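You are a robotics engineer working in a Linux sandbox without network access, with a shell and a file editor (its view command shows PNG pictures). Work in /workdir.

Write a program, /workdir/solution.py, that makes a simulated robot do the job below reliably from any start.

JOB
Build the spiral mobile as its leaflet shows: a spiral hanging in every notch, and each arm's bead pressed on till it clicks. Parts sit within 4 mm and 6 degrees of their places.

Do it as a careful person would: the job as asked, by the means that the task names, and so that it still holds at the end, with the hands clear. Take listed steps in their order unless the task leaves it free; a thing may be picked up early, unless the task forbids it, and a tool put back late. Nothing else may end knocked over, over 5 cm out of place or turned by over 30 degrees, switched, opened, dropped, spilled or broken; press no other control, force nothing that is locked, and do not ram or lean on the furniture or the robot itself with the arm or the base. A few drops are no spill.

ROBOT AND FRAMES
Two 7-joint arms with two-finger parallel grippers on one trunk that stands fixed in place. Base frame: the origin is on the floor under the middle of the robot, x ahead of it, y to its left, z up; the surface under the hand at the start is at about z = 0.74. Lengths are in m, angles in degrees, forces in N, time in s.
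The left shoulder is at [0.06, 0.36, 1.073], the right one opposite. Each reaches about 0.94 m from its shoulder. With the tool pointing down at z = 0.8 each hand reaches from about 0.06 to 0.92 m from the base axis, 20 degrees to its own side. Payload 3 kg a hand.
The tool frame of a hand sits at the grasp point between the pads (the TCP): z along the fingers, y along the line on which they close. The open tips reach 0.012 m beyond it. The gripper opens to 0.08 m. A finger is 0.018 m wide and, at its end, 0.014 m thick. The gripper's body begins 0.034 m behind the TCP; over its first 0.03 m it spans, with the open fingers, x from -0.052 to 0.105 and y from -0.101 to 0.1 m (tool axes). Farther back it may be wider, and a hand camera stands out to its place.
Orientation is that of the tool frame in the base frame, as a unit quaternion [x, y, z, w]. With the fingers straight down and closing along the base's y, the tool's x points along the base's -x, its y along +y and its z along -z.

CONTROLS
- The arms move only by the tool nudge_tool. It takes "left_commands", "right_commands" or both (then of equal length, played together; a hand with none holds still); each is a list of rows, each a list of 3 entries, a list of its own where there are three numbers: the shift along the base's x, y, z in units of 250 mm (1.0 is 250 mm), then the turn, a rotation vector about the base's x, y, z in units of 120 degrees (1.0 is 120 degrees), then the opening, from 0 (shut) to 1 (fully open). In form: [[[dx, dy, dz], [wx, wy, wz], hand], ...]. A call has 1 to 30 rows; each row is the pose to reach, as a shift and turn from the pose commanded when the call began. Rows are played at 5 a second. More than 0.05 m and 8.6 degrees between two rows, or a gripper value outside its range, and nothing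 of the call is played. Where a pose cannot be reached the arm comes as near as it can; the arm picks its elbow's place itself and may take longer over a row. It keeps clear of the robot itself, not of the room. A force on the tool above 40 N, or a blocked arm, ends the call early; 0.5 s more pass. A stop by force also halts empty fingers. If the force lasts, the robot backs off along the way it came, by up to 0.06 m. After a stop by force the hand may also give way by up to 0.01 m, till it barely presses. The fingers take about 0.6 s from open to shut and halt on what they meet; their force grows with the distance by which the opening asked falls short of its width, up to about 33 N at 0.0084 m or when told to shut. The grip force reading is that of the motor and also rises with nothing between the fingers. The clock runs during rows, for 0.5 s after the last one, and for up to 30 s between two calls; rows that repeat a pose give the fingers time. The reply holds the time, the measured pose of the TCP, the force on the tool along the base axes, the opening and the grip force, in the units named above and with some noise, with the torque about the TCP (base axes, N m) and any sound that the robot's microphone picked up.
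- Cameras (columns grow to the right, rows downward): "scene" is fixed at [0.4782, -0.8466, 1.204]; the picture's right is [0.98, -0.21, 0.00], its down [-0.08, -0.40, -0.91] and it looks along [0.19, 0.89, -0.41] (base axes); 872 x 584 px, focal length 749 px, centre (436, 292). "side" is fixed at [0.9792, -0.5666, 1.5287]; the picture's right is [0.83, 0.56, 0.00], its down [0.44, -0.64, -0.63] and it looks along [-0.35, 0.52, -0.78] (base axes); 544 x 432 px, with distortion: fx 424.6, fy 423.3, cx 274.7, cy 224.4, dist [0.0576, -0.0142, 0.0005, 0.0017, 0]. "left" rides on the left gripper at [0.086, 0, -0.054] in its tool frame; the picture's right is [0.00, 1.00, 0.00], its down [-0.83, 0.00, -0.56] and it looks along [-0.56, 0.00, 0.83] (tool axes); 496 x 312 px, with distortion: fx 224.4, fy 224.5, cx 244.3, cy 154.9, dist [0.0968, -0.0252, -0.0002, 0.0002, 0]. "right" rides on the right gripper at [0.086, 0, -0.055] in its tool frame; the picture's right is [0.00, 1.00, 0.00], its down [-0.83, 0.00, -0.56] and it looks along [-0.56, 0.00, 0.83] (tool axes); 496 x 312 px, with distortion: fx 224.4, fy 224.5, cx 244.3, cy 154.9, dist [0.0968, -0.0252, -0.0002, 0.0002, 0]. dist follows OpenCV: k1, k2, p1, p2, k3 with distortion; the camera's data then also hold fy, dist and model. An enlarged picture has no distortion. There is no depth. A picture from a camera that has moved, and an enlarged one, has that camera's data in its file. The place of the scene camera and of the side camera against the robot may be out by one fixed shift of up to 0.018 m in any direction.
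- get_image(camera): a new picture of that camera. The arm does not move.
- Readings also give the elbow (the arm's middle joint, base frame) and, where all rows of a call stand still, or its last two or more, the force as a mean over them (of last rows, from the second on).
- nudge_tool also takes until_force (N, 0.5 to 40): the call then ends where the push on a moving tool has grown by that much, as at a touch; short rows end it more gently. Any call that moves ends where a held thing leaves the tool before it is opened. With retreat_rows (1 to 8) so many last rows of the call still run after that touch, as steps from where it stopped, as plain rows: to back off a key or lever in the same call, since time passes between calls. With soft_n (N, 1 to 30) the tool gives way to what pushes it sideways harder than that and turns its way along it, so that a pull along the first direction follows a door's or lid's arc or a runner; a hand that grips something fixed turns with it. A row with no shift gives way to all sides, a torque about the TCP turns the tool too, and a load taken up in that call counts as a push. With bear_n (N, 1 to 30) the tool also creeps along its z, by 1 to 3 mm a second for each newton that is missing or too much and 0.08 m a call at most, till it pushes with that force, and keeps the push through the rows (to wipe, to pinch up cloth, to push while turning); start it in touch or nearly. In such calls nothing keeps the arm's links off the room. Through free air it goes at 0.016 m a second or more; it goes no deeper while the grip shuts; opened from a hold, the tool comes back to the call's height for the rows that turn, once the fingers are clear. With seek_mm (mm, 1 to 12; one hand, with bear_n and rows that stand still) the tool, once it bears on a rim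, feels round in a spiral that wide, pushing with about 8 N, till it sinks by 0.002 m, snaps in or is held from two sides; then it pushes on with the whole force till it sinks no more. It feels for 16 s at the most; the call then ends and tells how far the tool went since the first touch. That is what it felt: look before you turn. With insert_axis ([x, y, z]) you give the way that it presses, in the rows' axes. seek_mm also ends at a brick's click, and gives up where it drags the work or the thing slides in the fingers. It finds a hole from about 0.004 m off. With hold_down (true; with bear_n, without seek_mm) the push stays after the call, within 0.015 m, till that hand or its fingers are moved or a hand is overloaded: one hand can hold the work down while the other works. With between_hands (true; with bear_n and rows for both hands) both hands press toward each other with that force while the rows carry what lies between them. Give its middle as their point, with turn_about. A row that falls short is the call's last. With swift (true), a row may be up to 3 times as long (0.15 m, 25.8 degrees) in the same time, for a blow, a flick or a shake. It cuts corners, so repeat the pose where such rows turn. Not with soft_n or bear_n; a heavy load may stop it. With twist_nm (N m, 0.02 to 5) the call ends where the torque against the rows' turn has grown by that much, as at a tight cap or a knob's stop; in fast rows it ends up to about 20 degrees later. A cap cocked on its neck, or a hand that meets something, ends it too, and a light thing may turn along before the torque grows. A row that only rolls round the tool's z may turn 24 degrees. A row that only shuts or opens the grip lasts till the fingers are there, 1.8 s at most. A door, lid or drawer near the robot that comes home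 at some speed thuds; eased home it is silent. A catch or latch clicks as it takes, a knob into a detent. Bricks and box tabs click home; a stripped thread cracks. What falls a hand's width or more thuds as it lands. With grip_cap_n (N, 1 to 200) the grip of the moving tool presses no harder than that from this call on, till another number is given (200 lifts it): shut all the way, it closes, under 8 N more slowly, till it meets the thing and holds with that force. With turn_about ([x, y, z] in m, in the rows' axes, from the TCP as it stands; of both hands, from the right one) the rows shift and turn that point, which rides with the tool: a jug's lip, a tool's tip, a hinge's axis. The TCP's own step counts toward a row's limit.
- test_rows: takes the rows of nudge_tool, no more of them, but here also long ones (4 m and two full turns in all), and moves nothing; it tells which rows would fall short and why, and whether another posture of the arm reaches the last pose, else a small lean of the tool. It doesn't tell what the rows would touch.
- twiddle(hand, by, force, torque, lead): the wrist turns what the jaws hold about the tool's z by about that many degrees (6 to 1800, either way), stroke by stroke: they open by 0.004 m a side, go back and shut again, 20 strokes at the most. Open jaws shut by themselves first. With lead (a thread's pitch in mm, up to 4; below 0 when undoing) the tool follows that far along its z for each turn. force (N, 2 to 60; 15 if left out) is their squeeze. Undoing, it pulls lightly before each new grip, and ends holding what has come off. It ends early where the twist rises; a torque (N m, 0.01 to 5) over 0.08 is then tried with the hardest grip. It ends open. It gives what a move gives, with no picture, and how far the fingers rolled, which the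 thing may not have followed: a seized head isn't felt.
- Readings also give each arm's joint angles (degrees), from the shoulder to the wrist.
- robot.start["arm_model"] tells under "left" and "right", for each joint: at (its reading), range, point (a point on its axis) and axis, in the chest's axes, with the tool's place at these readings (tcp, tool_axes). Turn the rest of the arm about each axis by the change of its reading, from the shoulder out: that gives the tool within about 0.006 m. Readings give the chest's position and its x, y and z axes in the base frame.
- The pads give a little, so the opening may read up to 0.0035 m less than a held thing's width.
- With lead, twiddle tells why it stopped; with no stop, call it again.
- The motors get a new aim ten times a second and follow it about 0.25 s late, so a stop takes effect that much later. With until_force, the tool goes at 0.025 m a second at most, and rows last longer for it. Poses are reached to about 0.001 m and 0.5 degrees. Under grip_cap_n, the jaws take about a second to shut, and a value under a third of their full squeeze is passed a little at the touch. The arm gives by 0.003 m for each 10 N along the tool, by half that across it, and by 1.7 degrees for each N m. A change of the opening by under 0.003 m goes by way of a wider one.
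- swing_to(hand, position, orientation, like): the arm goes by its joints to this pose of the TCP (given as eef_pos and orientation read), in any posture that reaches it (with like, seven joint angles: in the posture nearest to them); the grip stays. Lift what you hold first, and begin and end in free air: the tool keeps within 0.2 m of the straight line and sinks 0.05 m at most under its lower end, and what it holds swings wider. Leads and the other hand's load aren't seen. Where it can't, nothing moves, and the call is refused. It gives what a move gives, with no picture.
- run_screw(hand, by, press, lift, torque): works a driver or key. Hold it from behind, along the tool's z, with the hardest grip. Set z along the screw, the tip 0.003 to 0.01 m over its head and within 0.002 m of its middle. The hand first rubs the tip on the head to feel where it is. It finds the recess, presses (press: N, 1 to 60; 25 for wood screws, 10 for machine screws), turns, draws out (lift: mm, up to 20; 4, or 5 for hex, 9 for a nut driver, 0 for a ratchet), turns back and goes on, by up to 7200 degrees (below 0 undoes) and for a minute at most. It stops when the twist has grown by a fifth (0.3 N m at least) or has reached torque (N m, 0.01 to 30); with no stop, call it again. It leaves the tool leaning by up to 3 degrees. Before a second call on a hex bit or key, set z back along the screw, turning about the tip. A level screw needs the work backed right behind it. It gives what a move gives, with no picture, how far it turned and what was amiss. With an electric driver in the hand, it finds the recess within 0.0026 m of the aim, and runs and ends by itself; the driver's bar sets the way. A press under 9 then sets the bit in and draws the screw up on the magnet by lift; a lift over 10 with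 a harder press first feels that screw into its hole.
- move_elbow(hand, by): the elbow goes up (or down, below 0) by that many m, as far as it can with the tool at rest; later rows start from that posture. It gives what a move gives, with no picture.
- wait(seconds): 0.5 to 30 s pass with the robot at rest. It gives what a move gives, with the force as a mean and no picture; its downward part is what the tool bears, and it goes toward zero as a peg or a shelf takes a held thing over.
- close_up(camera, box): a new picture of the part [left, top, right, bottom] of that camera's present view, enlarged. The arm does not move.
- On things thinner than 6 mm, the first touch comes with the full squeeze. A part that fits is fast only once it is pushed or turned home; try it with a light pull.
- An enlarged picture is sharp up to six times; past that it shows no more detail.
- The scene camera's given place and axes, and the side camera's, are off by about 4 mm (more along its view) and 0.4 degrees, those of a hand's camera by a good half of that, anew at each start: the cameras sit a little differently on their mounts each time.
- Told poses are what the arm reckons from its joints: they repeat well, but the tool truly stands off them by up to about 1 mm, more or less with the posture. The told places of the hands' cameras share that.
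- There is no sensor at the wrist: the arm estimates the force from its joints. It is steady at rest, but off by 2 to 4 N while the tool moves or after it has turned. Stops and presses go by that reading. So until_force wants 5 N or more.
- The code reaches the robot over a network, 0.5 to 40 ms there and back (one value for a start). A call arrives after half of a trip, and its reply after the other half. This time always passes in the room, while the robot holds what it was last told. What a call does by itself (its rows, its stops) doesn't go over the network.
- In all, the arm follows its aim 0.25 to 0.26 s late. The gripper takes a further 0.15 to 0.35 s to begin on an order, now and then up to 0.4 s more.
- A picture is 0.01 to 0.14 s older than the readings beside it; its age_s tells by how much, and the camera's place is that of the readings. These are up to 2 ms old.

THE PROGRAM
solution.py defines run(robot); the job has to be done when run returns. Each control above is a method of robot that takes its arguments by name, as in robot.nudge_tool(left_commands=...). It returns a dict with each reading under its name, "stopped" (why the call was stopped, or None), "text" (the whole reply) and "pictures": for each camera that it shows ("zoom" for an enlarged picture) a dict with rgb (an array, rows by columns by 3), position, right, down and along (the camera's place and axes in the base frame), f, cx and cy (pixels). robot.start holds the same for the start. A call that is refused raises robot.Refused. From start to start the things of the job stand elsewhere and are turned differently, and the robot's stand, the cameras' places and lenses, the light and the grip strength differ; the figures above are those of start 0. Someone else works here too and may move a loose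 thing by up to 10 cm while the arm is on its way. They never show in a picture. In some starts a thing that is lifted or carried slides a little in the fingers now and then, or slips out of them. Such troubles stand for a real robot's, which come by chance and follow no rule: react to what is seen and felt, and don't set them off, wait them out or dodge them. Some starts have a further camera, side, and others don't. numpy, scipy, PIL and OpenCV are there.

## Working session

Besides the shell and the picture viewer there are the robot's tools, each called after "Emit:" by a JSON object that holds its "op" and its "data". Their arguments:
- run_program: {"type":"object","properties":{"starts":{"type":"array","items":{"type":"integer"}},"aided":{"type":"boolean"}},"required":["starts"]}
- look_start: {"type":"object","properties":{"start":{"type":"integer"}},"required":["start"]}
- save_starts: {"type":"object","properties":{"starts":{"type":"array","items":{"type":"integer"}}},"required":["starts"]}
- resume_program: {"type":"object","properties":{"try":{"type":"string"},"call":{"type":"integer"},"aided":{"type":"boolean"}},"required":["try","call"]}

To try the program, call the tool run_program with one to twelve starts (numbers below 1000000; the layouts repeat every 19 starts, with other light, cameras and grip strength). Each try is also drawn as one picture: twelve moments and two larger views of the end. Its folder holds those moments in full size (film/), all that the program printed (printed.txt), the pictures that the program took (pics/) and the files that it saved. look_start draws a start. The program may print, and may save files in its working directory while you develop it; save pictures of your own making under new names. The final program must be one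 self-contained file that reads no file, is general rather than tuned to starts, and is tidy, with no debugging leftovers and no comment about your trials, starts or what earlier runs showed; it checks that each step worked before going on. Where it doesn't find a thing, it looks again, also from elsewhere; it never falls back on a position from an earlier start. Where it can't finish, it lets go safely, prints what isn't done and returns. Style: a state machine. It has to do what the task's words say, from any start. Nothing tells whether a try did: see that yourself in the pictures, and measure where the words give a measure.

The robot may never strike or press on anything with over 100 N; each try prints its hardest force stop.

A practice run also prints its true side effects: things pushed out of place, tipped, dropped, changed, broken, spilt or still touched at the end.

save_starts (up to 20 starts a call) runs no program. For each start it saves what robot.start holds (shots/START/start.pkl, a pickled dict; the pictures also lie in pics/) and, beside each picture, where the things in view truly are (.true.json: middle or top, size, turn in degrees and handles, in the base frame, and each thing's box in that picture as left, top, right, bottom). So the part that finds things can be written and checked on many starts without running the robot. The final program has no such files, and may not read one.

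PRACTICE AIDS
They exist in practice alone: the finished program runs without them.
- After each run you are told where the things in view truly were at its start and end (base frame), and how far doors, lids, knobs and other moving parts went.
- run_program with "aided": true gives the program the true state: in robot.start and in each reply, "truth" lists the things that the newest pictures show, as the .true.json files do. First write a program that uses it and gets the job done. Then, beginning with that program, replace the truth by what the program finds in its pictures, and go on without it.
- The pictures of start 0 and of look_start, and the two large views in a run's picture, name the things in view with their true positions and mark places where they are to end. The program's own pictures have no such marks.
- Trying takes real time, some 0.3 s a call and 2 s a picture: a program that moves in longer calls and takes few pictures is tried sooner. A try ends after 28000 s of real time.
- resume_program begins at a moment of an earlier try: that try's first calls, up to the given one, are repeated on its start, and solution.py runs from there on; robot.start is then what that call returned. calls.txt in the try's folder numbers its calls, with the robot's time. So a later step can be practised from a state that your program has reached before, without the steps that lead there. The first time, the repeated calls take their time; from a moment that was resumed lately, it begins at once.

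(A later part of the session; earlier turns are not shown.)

```bash
cd /workdir && cat src/f_hand.py src/g_world.py
```

```text
# ---------------------------------------------------------------- the hands

OPEN, FREE = 0.08, 0.04
GRIPPED = {"post": (0.014, 0.021), "hub": (0.052, 0.060), "arm": (0.004, 0.0095), "spiral": (0.018, 0.032),
           "bead": (0.015, 0.0215)}


class Trouble(Exception):
    """Something went wrong that a fresh try may mend."""


class Link:
    """The robot with its latest readings."""

    def __init__(self, robot):
        self.robot, self.reading = robot, robot.start

    def call(self, control, **arguments):
        try:
            reply = getattr(self.robot, control)(**arguments)
        except self.robot.Refused as refusal:
            raise Trouble(f"{control} was refused: {refusal}")
        if "left_eef_pos" in reply:
            self.reading = reply
        return reply


class Hand:
    """One arm with its gripper and camera. What it holds is a Thing whose pose is in the tool's frame."""

    def __init__(self, link, name):
        start = link.reading
        self.link, self.name, self.lens = link, name, start["pictures"][name]
        self.chain = Chain(start["arm_model"][name], Pose(start["chest position"], np.array(start["chest axes"]).T))
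        self.camera = self.pose.inverse() * View(self.lens).pose
        self.mount, self.white = Pose(), np.ones(3)
        self.aim, self.held, self.taken_from, self.resting = OPEN, None, None, np.zeros((0, 4))

    def read(self, what):
        return np.array(self.link.reading[f"{self.name}_{what}"], float)

    @property
    def pose(self):
        return Pose(self.read("eef_pos"), Rotation.from_quat(self.read("orientation")).as_matrix())

    @property
    def load(self):
        """The held part as it stands in the room."""
        return self.held.at(self.pose * self.held.pose)

    def body(self):
        joints, pose = self.chain.forward(self.read("joint angles"))[1], self.pose
        links = np.vstack([np.linspace(joints[0], joints[3], 6), np.linspace(joints[3], joints[4], 7)])
        palm = balls(corners((0,), np.linspace(-0.07, 0.07, 5), (-0.07,)), 0.042)
        fingers = balls(corners((0,), np.array([-1, 1]) * (self.read("opening") / 2 + 0.01), (0, -0.02)), 0.017)
        hand = np.vstack([palm, fingers, WRIST, balls([[0.09, 0, -0.065], [0.055, 0, -0.085]], 0.022)])
        return np.vstack([balls(links, 0.075), carried(pose, hand), body_of([self.load] if self.held else [])])

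    def look(self, points=None, margin=0.006, mask_fingers=True):
        """A picture from the hand's camera, enlarged around these points."""
        lens, size = self.lens, np.array(self.lens["rgb"].shape[1::-1], float)
        middle, share = size / 2, 1.0
        if points is not None:
            local = (self.pose * self.camera).inverse()(np.atleast_2d(points))
            local = (local[:, None] + margin * corners((-1, 1), (-1, 1), (0,))).reshape(-1, 3)
            rays = np.c_[np.clip(local[:, :2] / np.maximum(local[:, 2:], 0.01), -1.2, 1.2), np.ones(len(local))]
            matrix = np.array([[lens["f"], 0, lens["cx"]], [0, lens.get("fy", lens["f"]), lens["cy"]], [0, 0, 1]])
            pixels = cv2.projectPoints(rays, np.zeros(3), np.zeros(3), matrix, np.array(lens.get("dist", np.zeros(5)), float))[0]
            pixels = np.clip(pixels[:, 0], 0, size)
            share = np.clip(np.max(np.ptp(pixels, axis=0) / size), 1 / 6, 1)
            middle = np.clip((pixels.min(0) + pixels.max(0)) / 2, share * size / 2, size - share * size / 2)
        box = np.clip(np.r_[middle - share * size / 2, middle + share * size / 2], 0, np.r_[size, size])
        picture = self.link.call("close_up", camera=self.name, box=box.tolist())["pictures"]["zoom"]
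        return View(picture, self.mount, self.white, self.pose, self.read("opening") if mask_fingers else None)

    def calibrate(self):
        """Finds how the camera truly sits, from the finger pads in its picture. Tells whether it could."""
        self.mount = Pose()
        views = [self.look(self.pose([0.004, side * 0.045, -0.003]), 0.018, False) for side in (1, -1)]
        x, support = fit(pad_outline, [0.0025] * 3 + [0.2] * 3, views)
        if support > 0.7:
            self.mount = Pose().stepped(x)
        return support > 0.7

    def checked(self, reply):
        """The reply of a move, unless the held part has left the fingers."""
        if self.held and self.read("opening") < GRIPPED[self.held.kind][0]:
            lost, self.held = self.held.name, None
            raise Trouble(f"the {lost} slipped out of the {self.name} hand")
        return reply

    def play(self, steps, **options):
        rows = [[(np.asarray(shift) / 0.25).tolist(), (np.asarray(spin) / 120).tolist(), self.aim / OPEN] for shift, spin in steps]
        return self.checked(self.link.call("nudge_tool", **{f"{self.name}_commands": rows}, **options))

    def step(self, shift, spin=np.zeros(3), pace=0.025, touch=None):
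        """Moves on smoothly by a shift and a turn, or till it feels a touch of that force. Gives the last reply."""
        rows = max(norm(shift) / pace, norm(spin) / 4, 2)
        calls = int(np.ceil(rows / 29))
        time = np.linspace(0, 1, int(np.ceil(rows / calls)) + 1)[1:]
        steps = [(shift * share, spin * share) for share in time ** 2 * (3 - 2 * time) / calls]
        for _ in range(calls):
            reply = self.play(steps, **({"until_force": touch} if touch else {}))
            if reply["stopped"]:
                if not touch:
                    raise Trouble(f"the {self.name} hand was stopped on its way")
                break
        return reply

    def go(self, goal, pace=0.025, touch=None):
        """Goes straight to a pose. Tells whether a touch ended the way before."""
        for _ in range(3):
            shift, spin = goal.p - self.pose.p, turn_of(goal.R @ self.pose.R.T)
            if norm(shift) < 0.0006 and norm(spin) < 0.6:
                break
            if self.step(shift, spin, pace, touch)["stopped"]:
                return True
        if norm(goal.p - self.pose.p) > 0.004:
            raise Trouble(f"the {self.name} hand fell short of its aim")
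        return False

    def grip(self, opening, force=200):
        if opening != self.aim:
            self.aim, self.held = opening, None
            self.play([(np.zeros(3), np.zeros(3))] * (1 if opening else 3), grip_cap_n=force)

    def seek(self, direction, force, width):
        """Feels round for a hole that the held part just missed."""
        return self.play([(np.zeros(3), np.zeros(3))] * 5, bear_n=force, seek_mm=width, insert_axis=direction.tolist())

    def clearance(self, q, obstacles):
        tool, joints, _ = self.chain.forward(q)
        front = np.vstack([balls(tool.p, 0.013), body_of([self.held.at(tool * self.held.pose)] if self.held else [])])
        return min(hand_gap(tool, max(self.aim, self.read("opening")), obstacles), forearm_gap(joints, obstacles),
                   gap_between(front, obstacles), np.min(front[:, 2] - front[:, 3]) - TABLE)

    def free_air(self, q, obstacles):
        """The lowest posture straight above this one that is well clear of everything, or else the clearest."""
        start, first = self.chain.forward(q)[0], self.clearance(q, obstacles)
        best, best_gap = q, first
        for height in np.arange(0.02, 0.27, 0.02):
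            q = self.chain.solve(start.shifted(Z * height), q) if best_gap < FREE else None
            gap = -1 if q is None else self.clearance(q, obstacles)
            if gap < min(0.001, first - 0.003):
                break
            if gap > best_gap + 0.002:
                best, best_gap = q, gap
        return best

    def routes(self, target, obstacles):
        """Chains of postures that lead to the target clear of the obstacles, the shorter ones first."""
        start, narrow = self.read("joint angles"), []
        ends = [(self.chain.forward(q)[0].p, self.clearance(q, obstacles)) for q in (start, target)]
        outward = SIDE[self.name] * self.chain.axes[0, 2]
        for lift, aside in ((0, 0), (10, 0), (20, 0), (10, 15), (32, 0), (22, 25), (0, 25), (35, 40)):
            for stops in ((0.5,), (0.12, 0.88)) if lift or aside else ((),):
                detour = np.array([aside * outward, -lift, 0, 0, 0, 0, 0])
                route = [start] + [start + (target - start) * stop + detour for stop in stops] + [target]
                slack = least = 1.0
                for a, b in zip(route, route[1:]):
                    for q in np.linspace(a, b, 2 + int(np.max(np.abs(b - a) * [3, 3, 2, 3, 1.5, 1.5, 1]) / 7)):
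                        gap, place = self.clearance(q, obstacles), self.chain.forward(q)[0].p
                        wanted = min([0.8 * FREE] + [end_gap - 0.006 + 0.2 * norm(place - end) for end, end_gap in ends])
                        slack, least = min(slack, gap - wanted), min(least, gap)
                if slack >= 0:
                    yield route
                elif least > 0.012:
                    narrow.append((least, route))
        yield from (route for _, route in sorted(narrow, key=lambda found: -found[0]))

    def swing(self, route):
        for a, b in zip(route, route[1:]):
            for q in np.linspace(a, b, 2 + int(np.max(np.abs(b - a) / [50, 40, 60, 50, 70, 60, 130])))[1:]:
                tool = self.chain.forward(q)[0]
                reply = self.checked(self.link.call("swing_to", hand=self.name, position=tool.p.tolist(), like=q.tolist(),
                                                    orientation=Rotation.from_matrix(tool.R).as_quat().tolist()))
                if reply["stopped"]:
                    raise Trouble(f"the {self.name} hand was stopped on its way")

    def travel(self, goal, posture, obstacles):
        """Goes up into free air, over to the goal in the given posture, and down to it."""
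        here = self.read("joint angles")
        rise = self.chain.forward(self.free_air(here, obstacles))[0].p[2] - self.chain.forward(here)[0].p[2]
        if rise > 0.01:
            self.step(Z * rise, pace=0.015)
        above = self.free_air(posture, obstacles)
        route = next(self.routes(above, obstacles), None)
        if route is None:
            raise Trouble(f"the {self.name} hand finds no clear way")
        self.swing(route)
        self.go(goal.shifted(Z * (self.pose.p[2] - goal.p[2]) * (above is not posture)))
        if above is not posture and self.go(goal, touch=12):
            raise Trouble(f"the {self.name} hand met something on its way down")


# ---------------------------------------------------------------- what lies where

PARTS = {"post": 1, "hub": 1, "arm": 4, "orange spiral": 4,
         **{f"{colour} {kind}": 1 for colour in COLOURS for kind in ("spiral", "bead")}}
TRUNK = balls(corners((-0.03,), (-0.1, 0, 0.1), np.arange(0.6, 1.4, 0.08)), 0.12)
SPINES = {"post": np.linspace(-Z * 0.08, Z * 0.08, 12), "hub": around(np.zeros(3), 0.015, 8),
          "arm": np.linspace(X * 0.012, X * 0.118, 16), "spiral": np.linspace(-X * 0.04, -X * 0.12, 12),
          "bead": around(np.zeros(3), 0.004, 6)}


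class World:
    """The loose parts, the leaflet, the bare table and the mobile, as last seen."""

    def __init__(self):
        self.things, self.feet, self.leaflet, self.mobile, self.floor = [], [], None, None, Floor()

    def named(self, name):
        return [thing for thing in self.things if thing.name == name]

    def like(self, thing):
        return [old for old in self.named(thing.name) if norm(old.middle - thing.middle) < 0.02]

    def forget(self, thing):
        self.things = [old for old in self.things if old not in self.like(thing)]

    def foot(self):
        """The pose of the foot that most pictures agree on, if one was seen."""
        def votes(foot):
            return foot.merit + sum(norm(other.pose.p - foot.pose.p) < 0.01 for other in self.feet) - 2 * abs(foot.pose.p[1])
        return max(self.feet, key=votes).pose if self.feet else None

    def standing(self, mobile=None):
        """The balls of the mobile, widened by its play, and of the leaflet."""
        mobile = mobile or self.mobile
        body = body_of(mobile.parts() if mobile else [])
        body[:, 3] += np.clip((body[:, 2] - TABLE - FOOT_H) * 0.04, 0, 0.006)
        return np.vstack([body, body_of([self.leaflet] if self.leaflet else [])])

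    def obstacles(self, but=None, mobile=None):
        things = [thing for thing in self.things if not but or thing not in self.like(but)]
        return np.vstack([body_of(things), self.standing(mobile), TRUNK])

    def in_sight(self, point, eye, screens):
        if self.leaflet and behind_leaflet(self.leaflet, point, eye):
            return False
        return not screened(point, eye, screens)[0]

    def take_in(self, view, mapping=False):
        """Brings the list of things up to date with a picture. Gives those that it shows."""
        classes, eye, screens = Classes(view), view.pose.p, view.screens
        if mapping:
            self.floor.add(classes)
            self.feet += [foot for foot in find_feet(classes) if self.in_sight(foot.pose.p, eye, screens)]
        for leaflet in find_leaflets(classes):
            if self.leaflet is None or leaflet.merit > self.leaflet.merit:
                self.leaflet = leaflet
        if self.mobile and self.mobile.post:
            screens = np.vstack([screens, body_of(self.mobile.parts()[1:]) + [0, 0, 0, 0.004]])
        for thing in list(self.things):
            spine = thing.pose(SPINES[thing.kind])
            if (view.shows(spine).all() and norm(thing.middle - eye) < 0.5 and not screened(spine, eye, screens).any()
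                    and classes.share(classes.grey, spine) > 0.8):
                self.things.remove(thing)
        seen = [thing for finder in FINDERS for thing in finder(classes)
                if 0.36 < thing.middle[0] < 1.0 and abs(thing.middle[1]) < 0.62 and self.in_sight(thing.middle, eye, screens)]
        for thing in seen:
            same = self.like(thing)
            thing.merit *= min(1.0, 0.35 / norm(thing.middle - eye))
            if not same or thing.merit > 0.8 * same[0].merit:
                self.forget(thing)
                self.things.append(thing)
        if self.leaflet and mapping:
            self.things = [thing for thing in self.things if not behind_leaflet(self.leaflet, thing.middle, eye)]
        return seen

    def spots(self, thing, place):
        """Free places to lay a part, clear of the way from the foot to the given place; the nearest first."""
        others = body_of([other for other in self.things if other not in self.like(thing)])
        found = []
        for spin in (0,) if thing.kind == "bead" else (0, 30, -30, 60, -60, 90, -90):
            lying = thing.at(Pose((0, 0, 0), turn(Z * spin) @ thing.pose.R))
            body = body_of([lying]) - np.r_[lying.middle, 0]
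            middles = corners(np.arange(0.44, 0.8, 0.02), np.arange(-0.46, 0.47, 0.02), (thing.middle[2],))
            for middle in middles[self.floor.room(middles) > 0.03]:
                there = body + np.r_[middle, 0]
                if np.min(self.floor.room(there) - there[:, 3]) > 0.018 and gap_between(there, others) > 0.022:
                    spot = lying.at(lying.pose.shifted(middle - lying.middle))
                    if not in_the_way(spot, self.mobile.foot.p, place, 0.012):
                        found.append((norm(middle - thing.middle) + abs(spin) / 600, spot))
        return [spot for _, spot in sorted(found, key=lambda spot: spot[0])]
```

```bash
cd /workdir && cat src/h_work.py
```

```text
# ---------------------------------------------------------------- skills that the steps share

# Where a hand looks over the table from: x, y to its own side, z, and the tool's lean.
REST = (0.46, 0.47, 1.10, 0, -10)
OUTLOOKS = [(0.50, 0.33, 1.10, 0, -10), (0.68, 0.30, 1.06, 0, -5), (0.66, 0.04, 1.07, 0, 0), (0.50, 0.04, 1.09, 0, -10),
            (0.48, 0.20, 1.04, 0, -25), (0.74, 0.22, 1.04, 0, -12), (0.62, 0.46, 1.04, 0, -15), (0.72, 0.42, 1.03, 0, 0),
            (0.66, 0.14, 1.08, -70, -5), (0.56, -0.06, 1.08, 0, -15), (0.44, 0.42, 1.06, 0, -25)]
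# How far (m, degrees) a part may be off where it was seen: lying, in its own axes; held, in the tool's axes.
LYING_PLAY = {"post": ((0, 0.002, 0.002), (1.5, 0, 0)), "hub": ((0.002, 0.002, 0), (0, 0, 3)),
              "arm": ((0.002, 0.0015, 0), (0, 0, 1)), "spiral": ((0.002, 0.002, 0.0005), (6, 3, 0)),
              "bead": ((0.002, 0.002, 0), 0)}
HELD_PLAY = {"post": ((0.005, 0.0007, 0.005), (1, 4, 1)), "hub": ((0.003, 0.0007, 0.003), (1, 4, 1)),
             "arm": ((0.003, 0.0005, 0.0015), (0, 4, 1.5)), "spiral": ((0.003, 0.001, 0.002), (10, 5, 3)),
             "bead": ((0.0015, 0.0005, 0.0015), 0)}
HUB_GRIP = 0.026


def extent(thing):
    """Points that span the outline by which a part is measured."""
    return thing.pose(thing.outline(np.array([0.3, 0.4, 0.5]))[:, :3])


def anyhow(held):
    return True


def as_held(thing, tool):
    """A lying part in the frame of the tool that takes it: a post foot first, a bead turned like the tool."""
    pose = thing.pose
    if thing.kind == "bead":
        pose = flat(pose.p, tool.yaw)
    if thing.kind == "post" and pose.R[:, 2] @ tool.R[:, 2] > 0:
        pose = pose * Pose(R=turn(X * 180))
    return thing.at(tool.inverse() * pose)


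class Workshop:
    def __init__(self, robot):
        link = Link(robot)
        self.left, self.right = self.hands = [Hand(link, name) for name in HANDS]
        self.world, self.place = World(), None

    @property
    def mobile(self):
        return self.world.mobile

    def other(self, hand):
        return self.left if hand is self.right else self.right

    def travel(self, hand, goal, posture=None):
        posture = hand.chain.posture(goal) if posture is None else posture
        if posture is None:
            raise Trouble(f"the {hand.name} hand doesn't reach there")
        hand.travel(goal, posture, np.vstack([self.world.obstacles(), self.other(hand).body()]))

    def visit(self, hand, outlook):
        x, y, z, azimuth, tilt = outlook
        goal = Pose([x, y * SIDE[hand.name], z], lean(azimuth * SIDE[hand.name], tilt))
        if norm(goal.p - hand.pose.p) > 0.01:
            self.travel(hand, goal)

    def park(self, hand):
        self.visit(hand, REST)
        hand.resting = hand.body()

    @contextmanager
    def leaving(self, hand, way_out, opening=None):
        """However the work in a tight place ends, the hand backs out, with its fingers open if they are empty."""
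        try:
            yield
        finally:
            if opening and not hand.held:
                hand.grip(opening)
            hand.go(way_out, pace=0.012)

    def look(self, hand, points=None, margin=0.006):
        """A view that knows what the other hand and a held part cover."""
        view = hand.look(points, margin)
        view.screens = np.vstack([self.other(hand).body(), body_of([hand.load] if hand.held else []) + [0, 0, 0, 0.001]])
        return view

    def observe(self, hand, mapping=False):
        return self.world.take_in(self.look(hand), mapping)

    def find(self, name):
        """The loose parts of that name, looked for from one outlook after the other if none is known."""
        for outlook in OUTLOOKS:
            for hand in self.hands:
                if self.world.named(name):
                    return self.world.named(name)
                self.park(self.other(hand))
                self.visit(hand, outlook)
                self.observe(hand)
        raise Trouble(f"no {name} is to be seen")

    def grasp_for(self, hand, thing, for_use, accept=anyhow, mobile=None):
        obstacles = np.vstack([self.world.obstacles(thing, mobile), self.other(hand).resting + [0, 0, 0, FREE]])
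        return best_grasp(hand.chain, thing, for_use, obstacles, lambda tool: accept(as_held(thing, tool)))

    def close_in(self, hand, thing, for_use, accept):
        """Hovers over a part, following it if it has been moved. Gives the part as measured there, and its grasp."""
        for _ in range(4):
            grasp = self.grasp_for(hand, thing, for_use, accept)
            if grasp is None:
                raise Trouble(f"the {thing.name} can't be taken as it lies")
            self.travel(hand, grasp.tool.shifted(Z * HOVER), grasp.posture)
            seen = [other for other in self.observe(hand) if other.name == thing.name]
            nearest = min(seen, key=lambda other: norm(other.middle - thing.middle), default=None)
            moved = nearest is None or norm(nearest.middle - thing.middle) > 0.015
            guess = thing if moved else nearest
            pose, support = fit_pose(guess.outline, guess.pose, *LYING_PLAY[thing.kind], [self.look(hand, extent(guess))])
            self.world.forget(guess)
            if support > (0.8 if moved else 0.45):
                thing = guess.at(pose)
                self.world.things.append(thing)
                tool, _ = min(grasps(thing, for_use), key=lambda way: norm(way[0].p - grasp.tool.p) * 1000
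                              + norm(turn_of(way[0].R @ grasp.tool.R.T)))
                final = check_grasp(hand.chain, tool, (grasp.opening,), self.world.obstacles(thing), 0.0005)
                if final and norm(turn_of(tool.R @ grasp.tool.R.T)) < 15:
                    return thing, final
            elif moved and nearest:
                thing = min(self.world.named(thing.name), key=lambda other: norm(other.middle - nearest.middle))
            else:
                break
        raise Trouble(f"the {thing.name} isn't where it was seen")

    def take(self, hand, thing, for_use, accept=anyhow):
        self.park(self.other(hand))
        hand.grip(OPEN)
        thing, grasp = self.close_in(hand, thing, for_use, accept)
        hand.grip(grasp.opening)
        hand.go(grasp.tool.shifted(Z * 0.06))
        with self.leaving(hand, grasp.tool.shifted(Z * 0.05), grasp.opening):
            if hand.go(grasp.tool, touch=10) and hand.pose.p[2] > grasp.tool.p[2] + 0.003:
                raise Trouble(f"the fingers met something above the {thing.name}")
            held = as_held(thing, hand.pose)
            hand.grip(0, 20 if thing.kind == "spiral" else 200)
            least, most = GRIPPED[thing.kind]
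            if not least < hand.read("opening") < most:
                raise Trouble(f"the fingers missed the {thing.name}")
            self.world.forget(thing)
            hand.held, hand.taken_from = held, thing.at(hand.pose * held.pose)

    def inspect(self, hand):
        """Measures how the held part sits in the fingers."""
        load = hand.load
        pose, support = fit_pose(load.outline, load.pose, *HELD_PLAY[load.kind], [hand.look(extent(load), 0.008)], None, hand.pose)
        if support < 0.45:
            raise Trouble(f"the {load.name} doesn't sit right in the fingers")
        hand.held = load.at(hand.pose.inverse() * pose)

    def way_to_lay(self, hand, held, lying, user=None, accept=anyhow, first=()):
        """The nearest free spot to where a part lay where the hand can lay the part and the user then take it, with the hand's grasp."""
        others = np.vstack([self.world.obstacles(lying), self.other(hand).resting + [0, 0, 0, FREE]])
        for spot in [*first, *self.world.spots(lying, self.place)]:
            for spin in (0, 45, -45, 90, -90, 135, -135, 180) if held.kind == "bead" else (0,):
                tool = spot.pose * flat((0, 0, 0), spin) * held.pose.inverse()
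                tool.p[2] = max(tool.p[2], lowest(tool.R))
                if user and norm((spot.middle - user.chain.shoulder)[:2]) > 0.74:
                    break
                grasp = check_grasp(hand.chain, tool, (GRIPPED[held.kind][1] + 0.014,), others, 0.008)
                if grasp:
                    use = user and self.grasp_for(user, spot, True, accept)
                    if not user or (use and use.gap > 0.006):
                        return spot, grasp
                    break
        return None

    def lay_down(self, hand, way):
        if way is None:
            raise Trouble(f"there is no room to lay the {hand.held.name} down")
        spot, grasp = way
        self.park(self.other(hand))
        self.travel(hand, grasp.tool.shifted(Z * HOVER), grasp.posture)
        with self.leaving(hand, grasp.tool.shifted(Z * HOVER)):
            if hand.go(grasp.tool, touch=7) and hand.pose.p[2] > grasp.tool.p[2] + 0.012:
                raise Trouble(f"something lies where the {spot.name} was to go")
            hand.grip(grasp.opening)
            self.world.things.append(spot)

    def put_back(self, hand):
        self.lay_down(hand, self.way_to_lay(hand, hand.held, hand.taken_from, first=[hand.taken_from]))

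    def relay(self, thing, user=None, accept=anyhow):
        """Lays a part out of the mobile's way and, if a hand is to use it next, to where that hand can take it."""
        for hand in sorted(self.hands, key=lambda hand: norm(thing.middle - hand.chain.shoulder)):
            grasp = not hand.held and self.grasp_for(hand, thing, False)
            if grasp:
                held = as_held(thing, grasp.tool)
                lying = thing.at(grasp.tool * held.pose)
                if self.way_to_lay(hand, held, lying, user, accept):
                    self.take(hand, thing, False)
                    return self.lay_down(hand, self.way_to_lay(hand, hand.held, hand.taken_from, user, accept))
        raise Trouble(f"the {thing.name} can't be moved")

    def fetch(self, hand, name, yaws=(None,), accept=anyhow):
        """Has the hand hold a part of that name, with the hub at the first of these yaws that leaves room to take it."""
        if hand.held and hand.held.name != name:
            self.put_back(hand)
        for _ in range(3):
            if hand.held:
                return
            things = sorted(self.find(name), key=lambda thing: norm(thing.middle - self.mobile.foot.p) + (thing.merit < 0.4))
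            best = None
            for yaw, thing in product(yaws, things):
                as_it_is = yaw is None or abs(wrap(yaw - self.mobile.hub.yaw)) < 8
                grasp = self.grasp_for(hand, thing, True, accept, None if as_it_is else self.mobile.turned(yaw))
                if grasp and (best is None or grasp.gap > best[0] + 0.002):
                    best = grasp.gap, thing, None if as_it_is else yaw
                if best and best[0] > 0.005:
                    break
            if best is None:
                self.relay(things[0], hand, accept)
                continue
            if best[2] is not None:
                self.turn_to(best[2])
            self.take(hand, best[1], True, accept)
        if not hand.held:
            raise Trouble(f"the {name} can't be taken")

    def fit_hub(self, views, shift, angle):
        mobile = self.mobile
        empty = [k for k in range(4) if k not in mobile.arms]
        hidden = body_of([part for part in mobile.parts() if part.kind in ("arm", "spiral", "bead")])
        hub, support = fit_pose(lambda eye: hub_outline(eye, empty), mobile.hub, shift, angle, views, hidden)
        return hub if support > 0.5 else None

    def view_hub(self, hand):
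        """Measures the hub from where the hand is, and looks for it if it has been moved."""
        mobile = self.mobile
        for _ in range(2):
            hub = self.fit_hub([self.look(hand, mobile.hub(SIGNS * HUB / 2), 0.016)], (0.005, 0.005, 0.0004), (2, 2, 4))
            if hub:
                if norm((hub.p - mobile.foot.p)[:2]) > 0.012:
                    mobile.foot = flat([*hub.p[:2], mobile.foot.p[2]])
                return mobile.settle(hub)
            for hub in find_hubs(Classes(self.look(hand)), mobile.seat_of_hub().p[2]):
                if norm(hub.pose.p - mobile.hub.p) < 0.15:
                    mobile.foot = flat([*hub.pose.p[:2], mobile.foot.p[2]])
                    mobile.settle(flat(hub.pose.p, mobile.hub.yaw + wrap(hub.pose.yaw - mobile.hub.yaw, 90)))
        raise Trouble("the hub isn't where it was seen")

    def grip_hub(self, spin=0.0, quarters=range(4)):
        """The right hand grips the hub from above, so that it can then turn by spin, and stands the post upright."""
        hand, mobile = self.right, self.mobile
        self.park(self.left)
        hand.grip(OPEN)

        def grip_pose(quarter, further=0.0):
            return Pose(mobile.hub(Z * HUB_GRIP), lean(mobile.hub.yaw + 90 * quarter + further))

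        ways = []
        for quarter in quarters:
            path = [grip_pose(quarter, further) for further in np.linspace(0, spin * 1.1, 4)]
            q = hand.chain.posture(path[0].shifted(Z * 0.08), *path)
            if q is not None:
                ways.append((abs(q[6] - spin / 2 + 45), quarter, q))
        if not ways:
            raise Trouble("the hub is out of reach")
        _, quarter, q = min(ways, key=lambda way: way[0])
        self.travel(hand, grip_pose(quarter).shifted(Z * 0.08), q)
        self.view_hub(hand)
        hand.grip(0.07)
        hand.go(grip_pose(quarter).shifted(Z * 0.025))
        touched = hand.go(grip_pose(quarter), touch=8)
        if not touched:
            hand.grip(0)
        if touched or not GRIPPED["hub"][0] < hand.read("opening") < GRIPPED["hub"][1]:
            self.release_hub()
            raise Trouble("the fingers missed the hub")
        if norm((mobile.foot.p - hand.pose.p)[:2]) > 0.001:
            hand.step((mobile.foot.p - hand.pose.p) * [1, 1, 0], pace=0.002)
        mobile.settle(mobile.turned(mobile.hub.yaw).hub)

    def release_hub(self):
        self.right.grip(0.068)
        self.right.step(Z * 0.08, pace=0.012)
        self.right.grip(OPEN)

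    def turn_to(self, yaw, tolerance=8.0):
        """Turns the whole mobile till the hub has this yaw, leaving the play of the post in its middle."""
        hand, mobile = self.right, self.mobile
        for _ in range(4):
            wanted = wrap(yaw - mobile.hub.yaw)
            if abs(wanted) < tolerance:
                return
            self.grip_hub(wanted if abs(wanted) < 110 else wanted / 2)
            try:
                spin = wrap(yaw - mobile.hub.yaw) if abs(wanted) < 110 else wanted / 2
                start = hand.pose.yaw
                hand.step(np.zeros(3), Z * (spin + 6 * np.sign(spin)))
                hand.step(np.zeros(3), Z * wrap(start + spin - hand.pose.yaw))
            finally:
                mobile.settle(mobile.turned(mobile.hub.yaw + wrap(hand.pose.yaw - start)).hub)
                self.release_hub()
            self.view_hub(hand)
        raise Trouble("the mobile doesn't turn")
```

```bash
cd /workdir && cat src/i_steps.py
```

```text
# ---------------------------------------------------------------- the leaflet's steps

class State(Enum):
    SURVEY = "finding the parts"
    CLEAR = "making room for the mobile"
    POST = "the post in the foot"
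    HUB = "the hub on the post"
    ARMS = "the arms in the hub"
    INNER = "the inner spirals"
    OUTER = "the outer spirals"
    BEADS = "the beads"
    FINISH = "standing the mobile upright"
    DONE = "done"


# The arms in the order in which they come round in each step, so that the purple one ends in front.
ROUNDS = {State.ARMS: (0, 3, 2, 1), State.INNER: (0, 3, 2, 1), State.OUTER: (1, 0, 3, 2), State.BEADS: (2, 1, 0, 3)}
MISSES = np.array([[0, 0], [0, 1], [0, -1], [1, 0], [-1, 0], [0, 2], [0, -2]])


def station_yaws(k):
    """The hub's yaw with arm k pointing at the robot, and after it others that leave more room at the sides."""
    return [180 - 90 * k + aside for aside in (0, -45, 45, -25, 25, -65, 65)]


class Builder(Workshop):
    def __init__(self, robot):
        super().__init__(robot)
        self.upright, self.misses = False, Counter()

    def open_work(self):
        """For each state, what is left of it."""
        mobile = self.mobile
        if self.place is None:
            return {State.SURVEY: [None]}
        in_way = [thing for thing in self.world.things if thing.kind != "post" and in_the_way(thing, mobile.foot.p, self.place)]
        done = {State.ARMS: mobile.arms, State.BEADS: mobile.beads,
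                State.INNER: {k for k, notch in mobile.spirals if notch == "inner"},
                State.OUTER: {k for k, notch in mobile.spirals if notch == "outer"}}
        work = {State.CLEAR: [] if mobile.post or self.right.held else in_way,
                State.POST: [None] * (mobile.post is None), State.HUB: [None] * (mobile.hub is None),
                **{state: [k for k in order if k not in done[state]] for state, order in ROUNDS.items()},
                State.FINISH: [None] * (not self.upright)}
        return {state: left for state, left in work.items() if left}

    def survey(self, _):
        world, uncalibrated = self.world, list(self.hands)
        for hand in self.hands:
            self.visit(hand, OUTLOOKS[0])
            hand.white = hand.white * table_colour(hand.look()) / 128
        for outlooks in (OUTLOOKS[:4], OUTLOOKS[4:7], OUTLOOKS[7:]):
            for hand in self.hands:
                self.park(self.other(hand))
                for outlook in outlooks:
                    self.visit(hand, outlook)
                    if hand in uncalibrated and hand.calibrate():
                        uncalibrated.remove(hand)
                    self.observe(hand, mapping=True)
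            if world.foot() and world.leaflet and all(len(world.named(name)) >= count for name, count in PARTS.items()):
                break
        self.park(self.right)
        if world.foot() is None:
            raise Trouble("the foot is not to be seen")
        world.mobile = Mobile(world.foot())
        world.floor.finish(world.things, world.mobile.foot, world.leaflet)
        self.place = choose_place(self.right.chain, world.floor, world.things, world.mobile.foot, world.leaflet)

    def clear(self, thing):
        self.relay(thing)

    def look_down_on(self, point, distance):
        """Brings the right hand's camera over a point, as straight above it as the arm can."""
        hand = self.right
        self.park(self.left)
        bearing = azimuth_of(point - hand.chain.shoulder)
        for aside, tilt in product((0, -20, 20), (34, 22, 10)):
            R = lean(bearing + aside, tilt, True)
            goal = Pose(point - R @ hand.camera(Z * distance), R)
            q = hand.chain.posture(goal)
            if q is not None and hand.clearance(q, self.world.obstacles()) > 0.02:
                return self.travel(hand, goal, q)
        raise Trouble("the right hand can't look down there")

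    def view_socket(self):
        hand, mobile = self.right, self.mobile
        hand.grip(OPEN)
        for _ in range(3):
            self.look_down_on(mobile.foot.p, 0.19)
            view = self.look(hand, mobile.foot.p, 0.025)
            foot, support = fit_pose(socket_outline, mobile.foot, (0.002, 0.002, 0), (0, 0, 6), [view])
            if support > 0.8:
                mobile.foot = foot
                return
            for foot in find_feet(Classes(self.look(hand))):
                mobile.foot = foot.pose
        raise Trouble("the foot isn't where it was seen")

    def view_post(self):
        """Finds the standing post, and with it the foot."""
        hand, mobile = self.right, self.mobile
        hand.grip(OPEN)
        for aside in ((-0.08, 0, 0), (0, -0.08, 0), (0, 0.08, 0)):
            self.look_down_on(mobile.foot.p + aside, 0.36)
            near = [post for post in find_standing_posts(Classes(self.look(hand))) if norm(post.pose.p - mobile.post.p) < 0.15]
            if near:
                return mobile.stand(max(near, key=lambda post: post.merit).pose)
        mobile.post = None
        raise Trouble("the post doesn't stand in the foot")

    def way_in(self, post):
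        """The best way round to seat the held post and then draw the foot to its place by a low grip."""
        chain, mobile, world, ways = self.right.chain, self.mobile, self.world, []
        obstacles = np.vstack([body_of([thing for thing in world.things + [world.leaflet] if thing and thing.kind != "post"]), TRUNK])
        drawn = np.linspace(np.zeros(3), self.place - mobile.foot.p, 6)
        for quarter in range(4):
            seat = mobile.seat_of_post() * flat((0, 0, 0), 90 * quarter)
            tool = seat * post.pose.inverse()
            for height in TABLE + np.arange(0.08, 0.13, 0.005):
                path = [tool] + [Pose([*tool.p[:2], height] + shift, tool.R) for shift in drawn]
                if min(hand_gap(pose, 0.045, obstacles) for pose in path) > 0.008:
                    q = chain.posture(tool.shifted(Z * 0.06), *path)
                    if q is not None and forearm_gap(chain.forward(q)[1], obstacles) > 0.07:
                        ways.append((min(chain.margin(q), 25) - 1000 * max(height, TABLE + 0.095), seat, q, height))
                    break
        return max(ways, key=lambda way: way[0])[1:] if ways else None

    def lower_home(self, hand, tool, depth, slack):
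        """Lowers the held part by its joint's depth to this pose of the tool, feeling for the way in if it must."""
        hand.go(tool.shifted(Z * (depth + 0.004 + slack)))
        hand.step(-Z * (depth + 0.008 + 2 * slack), pace=0.003, touch=8)
        if hand.pose.p[2] > tool.p[2] + 0.003:
            hand.seek(-Z, 12, 4)
        if abs(hand.pose.p[2] - tool.p[2]) > slack:
            raise Trouble(f"the {hand.held.name} doesn't go home")

    def set_post(self, _):
        hand, mobile = self.right, self.mobile
        if not hand.held:
            self.view_socket()
        self.fetch(hand, "post", accept=self.way_in)
        way = self.way_in(hand.held)
        if way is None:
            raise Trouble("the hand can't bring the post to the socket")
        seat, q, height = way
        self.travel(hand, (seat * hand.held.pose.inverse()).shifted(Z * 0.06), q)
        self.inspect(hand)
        try:
            self.lower_home(hand, seat * hand.held.pose.inverse(), SOCKET_DEPTH, 0.01)
        except Trouble:
            hand.step(Z * 0.05, pace=0.01)
            raise
        hand.grip(0.035)
        mobile.post = mobile.seat_of_post()
        try:
            self.draw_foot(hand, height)
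        finally:
            hand.grip(0.045)
            hand.step(-hand.pose.R[:, 2] * 0.06, pace=0.012)

    def draw_foot(self, hand, height):
        """Grips the seated post low down, so that the foot doesn't tip, and draws it to the mobile's place."""
        mobile = self.mobile
        way = self.place - mobile.foot.p
        if norm(way) > 0.005:
            hand.go(Pose([*hand.pose.p[:2], height], hand.pose.R), touch=8)
            hand.grip(0)
            start = hand.pose.p
            hand.step(way + unit(way) * 0.005, pace=0.005)
            hand.step(-unit(way) * 0.005, pace=0.002)
            mobile.stand(mobile.post.shifted((hand.pose.p - start) * [1, 1, 0]))

    def set_hub(self, _):
        hand, mobile = self.right, self.mobile
        if not hand.held:
            self.view_post()
        self.fetch(hand, "hub")
        ways = []
        for quarter in range(4):
            tool = mobile.seat_of_hub() * flat((0, 0, 0), 90 * quarter) * hand.held.pose.inverse()
            q = hand.chain.posture(tool.shifted(Z * 0.06), tool.shifted(Z * 0.05 - heading(tool.yaw) * 0.05), tool)
            if q is not None:
                ways.append((abs(q[6]), tool, q))
        if not ways:
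            raise Trouble("the hand can't bring the hub to the post")
        _, tool, q = min(ways, key=lambda way: way[0])
        self.travel(hand, tool.shifted(Z * 0.06), q)
        self.inspect(hand)
        views = []
        for side in (1, -1):
            hand.go(tool.shifted(Z * 0.05 - heading(tool.yaw) * 0.045 + heading(tool.yaw + 90) * side * 0.03))
            views.append(self.look(hand, mobile.post(SIGNS * POST / 2), 0.015))
        post, support = fit_pose(standing_post_outline, mobile.post, (0.004, 0.004, 0.0006), (2, 2, 5), views, None, mobile.foot)
        if support < 0.5:
            raise Trouble("the post isn't where it was seen")
        mobile.stand(post)
        seat = flat(mobile.seat_of_hub().p, hand.load.pose.yaw + wrap(post.yaw - hand.load.pose.yaw, 90))
        tool = seat * hand.held.pose.inverse()
        with self.leaving(hand, tool.shifted(Z * 0.08)):
            self.lower_home(hand, tool, HUB_DEPTH, 0.004)
            hand.grip(0.072)
            mobile.hub = flat(seat.p, wrap(seat.yaw + 90, 90) - 90 - 90 * ROUNDS[State.ARMS][0])

    def watch_hub(self):
        """Brings the left hand's camera to where it sees the hub from the front, and gives the hub's pose from there."""
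        hand, hub = self.left, self.mobile.hub
        R = lean(azimuth_of(hub.p - hand.chain.shoulder), 20)
        goal = Pose(hub.p - R @ hand.camera(Z * 0.36), R)
        if norm(goal.p - hand.pose.p) > 0.04:
            self.travel(hand, goal)
        seen = self.fit_hub([self.look(hand, hub(SIGNS * HUB / 2), 0.02)], (0.006, 0.006, 0.0003), (2, 2, 2))
        if seen is None:
            raise Trouble("the hub can't be watched")
        return seen

    def fit_arm(self, k):
        hand, mobile = self.right, self.mobile
        self.fetch(hand, "arm", [facing - 90 * k for facing in (-90, -120, -60, -150, 180)])
        tool = mobile.seat_of_arm(k) * hand.held.pose.inverse()
        inward = heading(mobile.arm(k).yaw)
        above = tool.shifted(Z * 0.07 - inward * 0.02)
        q = hand.chain.posture(above, tool.shifted(-inward * 0.03), tool.shifted(inward * 0.01))
        self.travel(hand, above, q)
        self.inspect(hand)
        views = []
        for side in (1, -1):
            hand.go(above.shifted(np.cross(Z, inward) * side * 0.045))
            views.append(self.look(hand, mobile.hub(SIGNS * HUB / 2), 0.012))
        hub = self.fit_hub(views, (0.004, 0.004, 0.001), (2, 2, 3))
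        if hub is None:
            raise Trouble("the hub isn't where it was seen")
        mobile.settle(hub)
        seat = mobile.seat_of_arm(k) * Pose(np.r_[0, MISSES[self.misses["arm", k] % len(MISSES)] * 0.001])
        inward, depth = seat.R[:, 0], -0.005
        before = (seat * hand.held.pose.inverse()).shifted(-inward * (BORE_DEPTH - depth))
        hand.go(before.shifted(Z * 0.01 - inward * 0.004))
        hand.go(before)
        unpushed = self.watch_hub()
        try:
            while depth < BORE_DEPTH - 0.001:
                hand.step(inward * min(BORE_DEPTH - depth + 0.001, 0.012), pace=0.002, touch=10)
                pushed = self.watch_hub().p - unpushed.p
                mobile.settle(hub.shifted(pushed))
                depth = (hand.pose.p - before.p - pushed) @ inward - 0.005
                if (mobile.hub.p - mobile.foot.p) @ inward > 0.012 or (hand.pose.p - before.p) @ inward > 0.045:
                    break
            if depth < BORE_DEPTH - 0.005:
                self.misses["arm", k] += 1
                raise Trouble("the arm doesn't go into the hub")
        except Trouble:
            hand.go(before.shifted(-inward * 0.02), pace=0.003)
            raise
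        hand.grip(0.024)
        mobile.arms.add(k)
        hand.step(Z * 0.07, pace=0.012)
        self.view_arm(hand, k, [hand.pose.shifted(np.cross(Z, inward) * 0.04)])

    def view_arm(self, hand, k, stands):
        """Measures arm k from these poses of the hand. Gives its pose, and the views."""
        mobile, views = self.mobile, []
        for stand in stands:
            hand.go(stand)
            views.append(self.look(hand, mobile.arm(k)(corners((0, 0.093), (0,), (0, -0.018))), 0.014))
        parts = [part for part in mobile.parts() if part.kind in ("spiral", "bead")]
        outline = lambda eye: arm_outline(eye, ARM_LEN - BORE_DEPTH - 0.003)
        guess = mobile.arm(k)
        arm, support = fit_pose(outline, guess, (0.005, 0.004, 0.002), (0, 3, 4), views, body_of(parts), guess * Pose(X * 0.1))
        if support < 0.45:
            raise Trouble("an arm isn't where it should be")
        return arm, views

    def stands(self, k):
        """The left hand's pose before the tip of arm k, and those to the left and right that it looks from."""
        arm = self.mobile.arm(k)
        R, inward = lean(arm.yaw, 90, True), heading(arm.yaw)
        return [Pose(arm.p - inward * back + np.cross(Z, inward) * side - Z * 0.01, R)
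                for back, side in ((0.065, 0), (0.045, 0.06), (0.045, -0.06))]

    def come_to_arm(self, k):
        """Brings the left hand, level, before arm k; measures what it holds, and the arm."""
        hand = self.left
        front, *sides = self.stands(k)
        self.travel(hand, front, hand.chain.posture(front, *sides, front.shifted(front.R[:, 2] * 0.14 - Z * 0.045)))
        self.inspect(hand)
        return self.view_arm(hand, k, sides)[0]

    def ring_on(self, arm, views, notch):
        """The pose of the spiral that hangs near this notch, and how far its ring is off it; None if there is none."""
        guess = hanging(arm, NOTCH[notch])
        ring, support = fit_pose(ring_outline, guess, (0.001, 0.001, 0.005), (10, 4, 2), views,
                                 carried(arm, BODIES["arm"]), guess * Pose(X * RING_R))
        return (ring, arm.inverse()(ring(X * RING_R))[0] - NOTCH[notch]) if support > 0.4 else None

    def hang(self, k, notch, name):
        hand, mobile = self.left, self.mobile
        self.fetch(hand, name, station_yaws(k))
        self.turn_to(station_yaws(k)[0])
        self.park(self.right)
        arm = self.come_to_arm(k)
        level = Pose(R=lean(arm.yaw, 90, True))
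        upright = Pose(R=hanging(arm, 0).R @ hand.held.pose.R.T)
        R = level.toward(upright, min(1, 15 / (norm(turn_of(upright.R @ level.R.T)) + 1e-6))).R

        def ring_at(along, drop=0.0):
            return Pose(arm(X * along) - Z * drop - R @ hand.held.pose.p, R)

        hand.go(ring_at(-0.035))
        hand.go(ring_at(-0.012))
        with self.leaving(hand, ring_at(-0.05, 0.004), 0.046):
            if hand.go(ring_at(NOTCH[notch]), pace=0.008, touch=8):
                raise Trouble(f"the ring of the {name} caught on the arm")
            hand.go(ring_at(NOTCH[notch], 0.008), pace=0.002)
            hand.grip(0.046)
            mobile.spirals.add((k, notch))
        arm, views = self.view_arm(hand, k, self.stands(k)[1:])
        found = self.ring_on(arm, views, notch)
        hand.go(self.stands(k)[0])
        if found is None:
            mobile.spirals.remove((k, notch))
            raise Trouble(f"the {name} doesn't hang on its arm")

    def hang_inner(self, k):
        self.hang(k, "inner", "orange spiral")

    def hang_outer(self, k):
        self.hang(k, "outer", f"{COLOURS[k]} spiral")

    def press_bead(self, k):
        hand, mobile = self.left, self.mobile
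        self.fetch(hand, f"{COLOURS[k]} bead", station_yaws(k))
        self.turn_to(station_yaws(k)[0])
        self.grip_hub(quarters=[k])
        try:
            arm = self.come_to_arm(k)
            seat = bead_seat(arm * Pose(np.r_[0, MISSES[self.misses["bead", k] % len(MISSES)] * 0.001]))
            tool, inward = seat * hand.held.pose.inverse(), arm.R[:, 0]
            hand.go(tool.shifted(-inward * 0.03))
            hand.go(tool.shifted(-inward * (PIN_LEN + 0.003)))
            with self.leaving(hand, tool.shifted(-inward * 0.06), 0.04):
                reply = hand.step(inward * (PIN_LEN + 0.018), pace=0.001, touch=14)
                if "snap" not in reply["text"]:
                    self.misses["bead", k] += 1
                    raise Trouble(f"the {hand.held.name} didn't click")
                hand.grip(0.04)
                mobile.beads.add(k)
        finally:
            self.release_hub()

    def finish(self, _):
        self.turn_to(station_yaws(ROUNDS[State.BEADS][-1])[0])
        self.upright = True

    def let_go(self):
        """Lays down whatever is held, and brings both hands to rest."""
        for hand in sorted(self.hands, key=lambda hand: norm(hand.pose.p - self.place) if self.place is not None else 0):
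            for _ in range(3):
                try:
                    if hand.held:
                        self.put_back(hand)
                    self.park(hand)
                    break
                except Trouble as trouble:
                    print(f"While letting go: {trouble}.")

    def run(self):
        steps = {State.SURVEY: self.survey, State.CLEAR: self.clear, State.POST: self.set_post, State.HUB: self.set_hub,
                 State.ARMS: self.fit_arm, State.INNER: self.hang_inner, State.OUTER: self.hang_outer,
                 State.BEADS: self.press_bead, State.FINISH: self.finish}
        failures = 0
        while failures < 6:
            state, left = next(iter(self.open_work().items()), (State.DONE, None))
            if state is State.DONE:
                break
            try:
                steps[state](left[0])
                failures = 0
            except Trouble as trouble:
                print(f"Trouble with {state.value}: {trouble}.")
                failures += 1
                if failures % 2 == 0:
                    self.let_go()
        self.let_go()
        undone = [state.value for state in self.open_work()]
        print("Not done: " + "; ".join(undone) + "." if undone else "The mobile is built.")


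def run(robot):
    Builder(robot).run()
```

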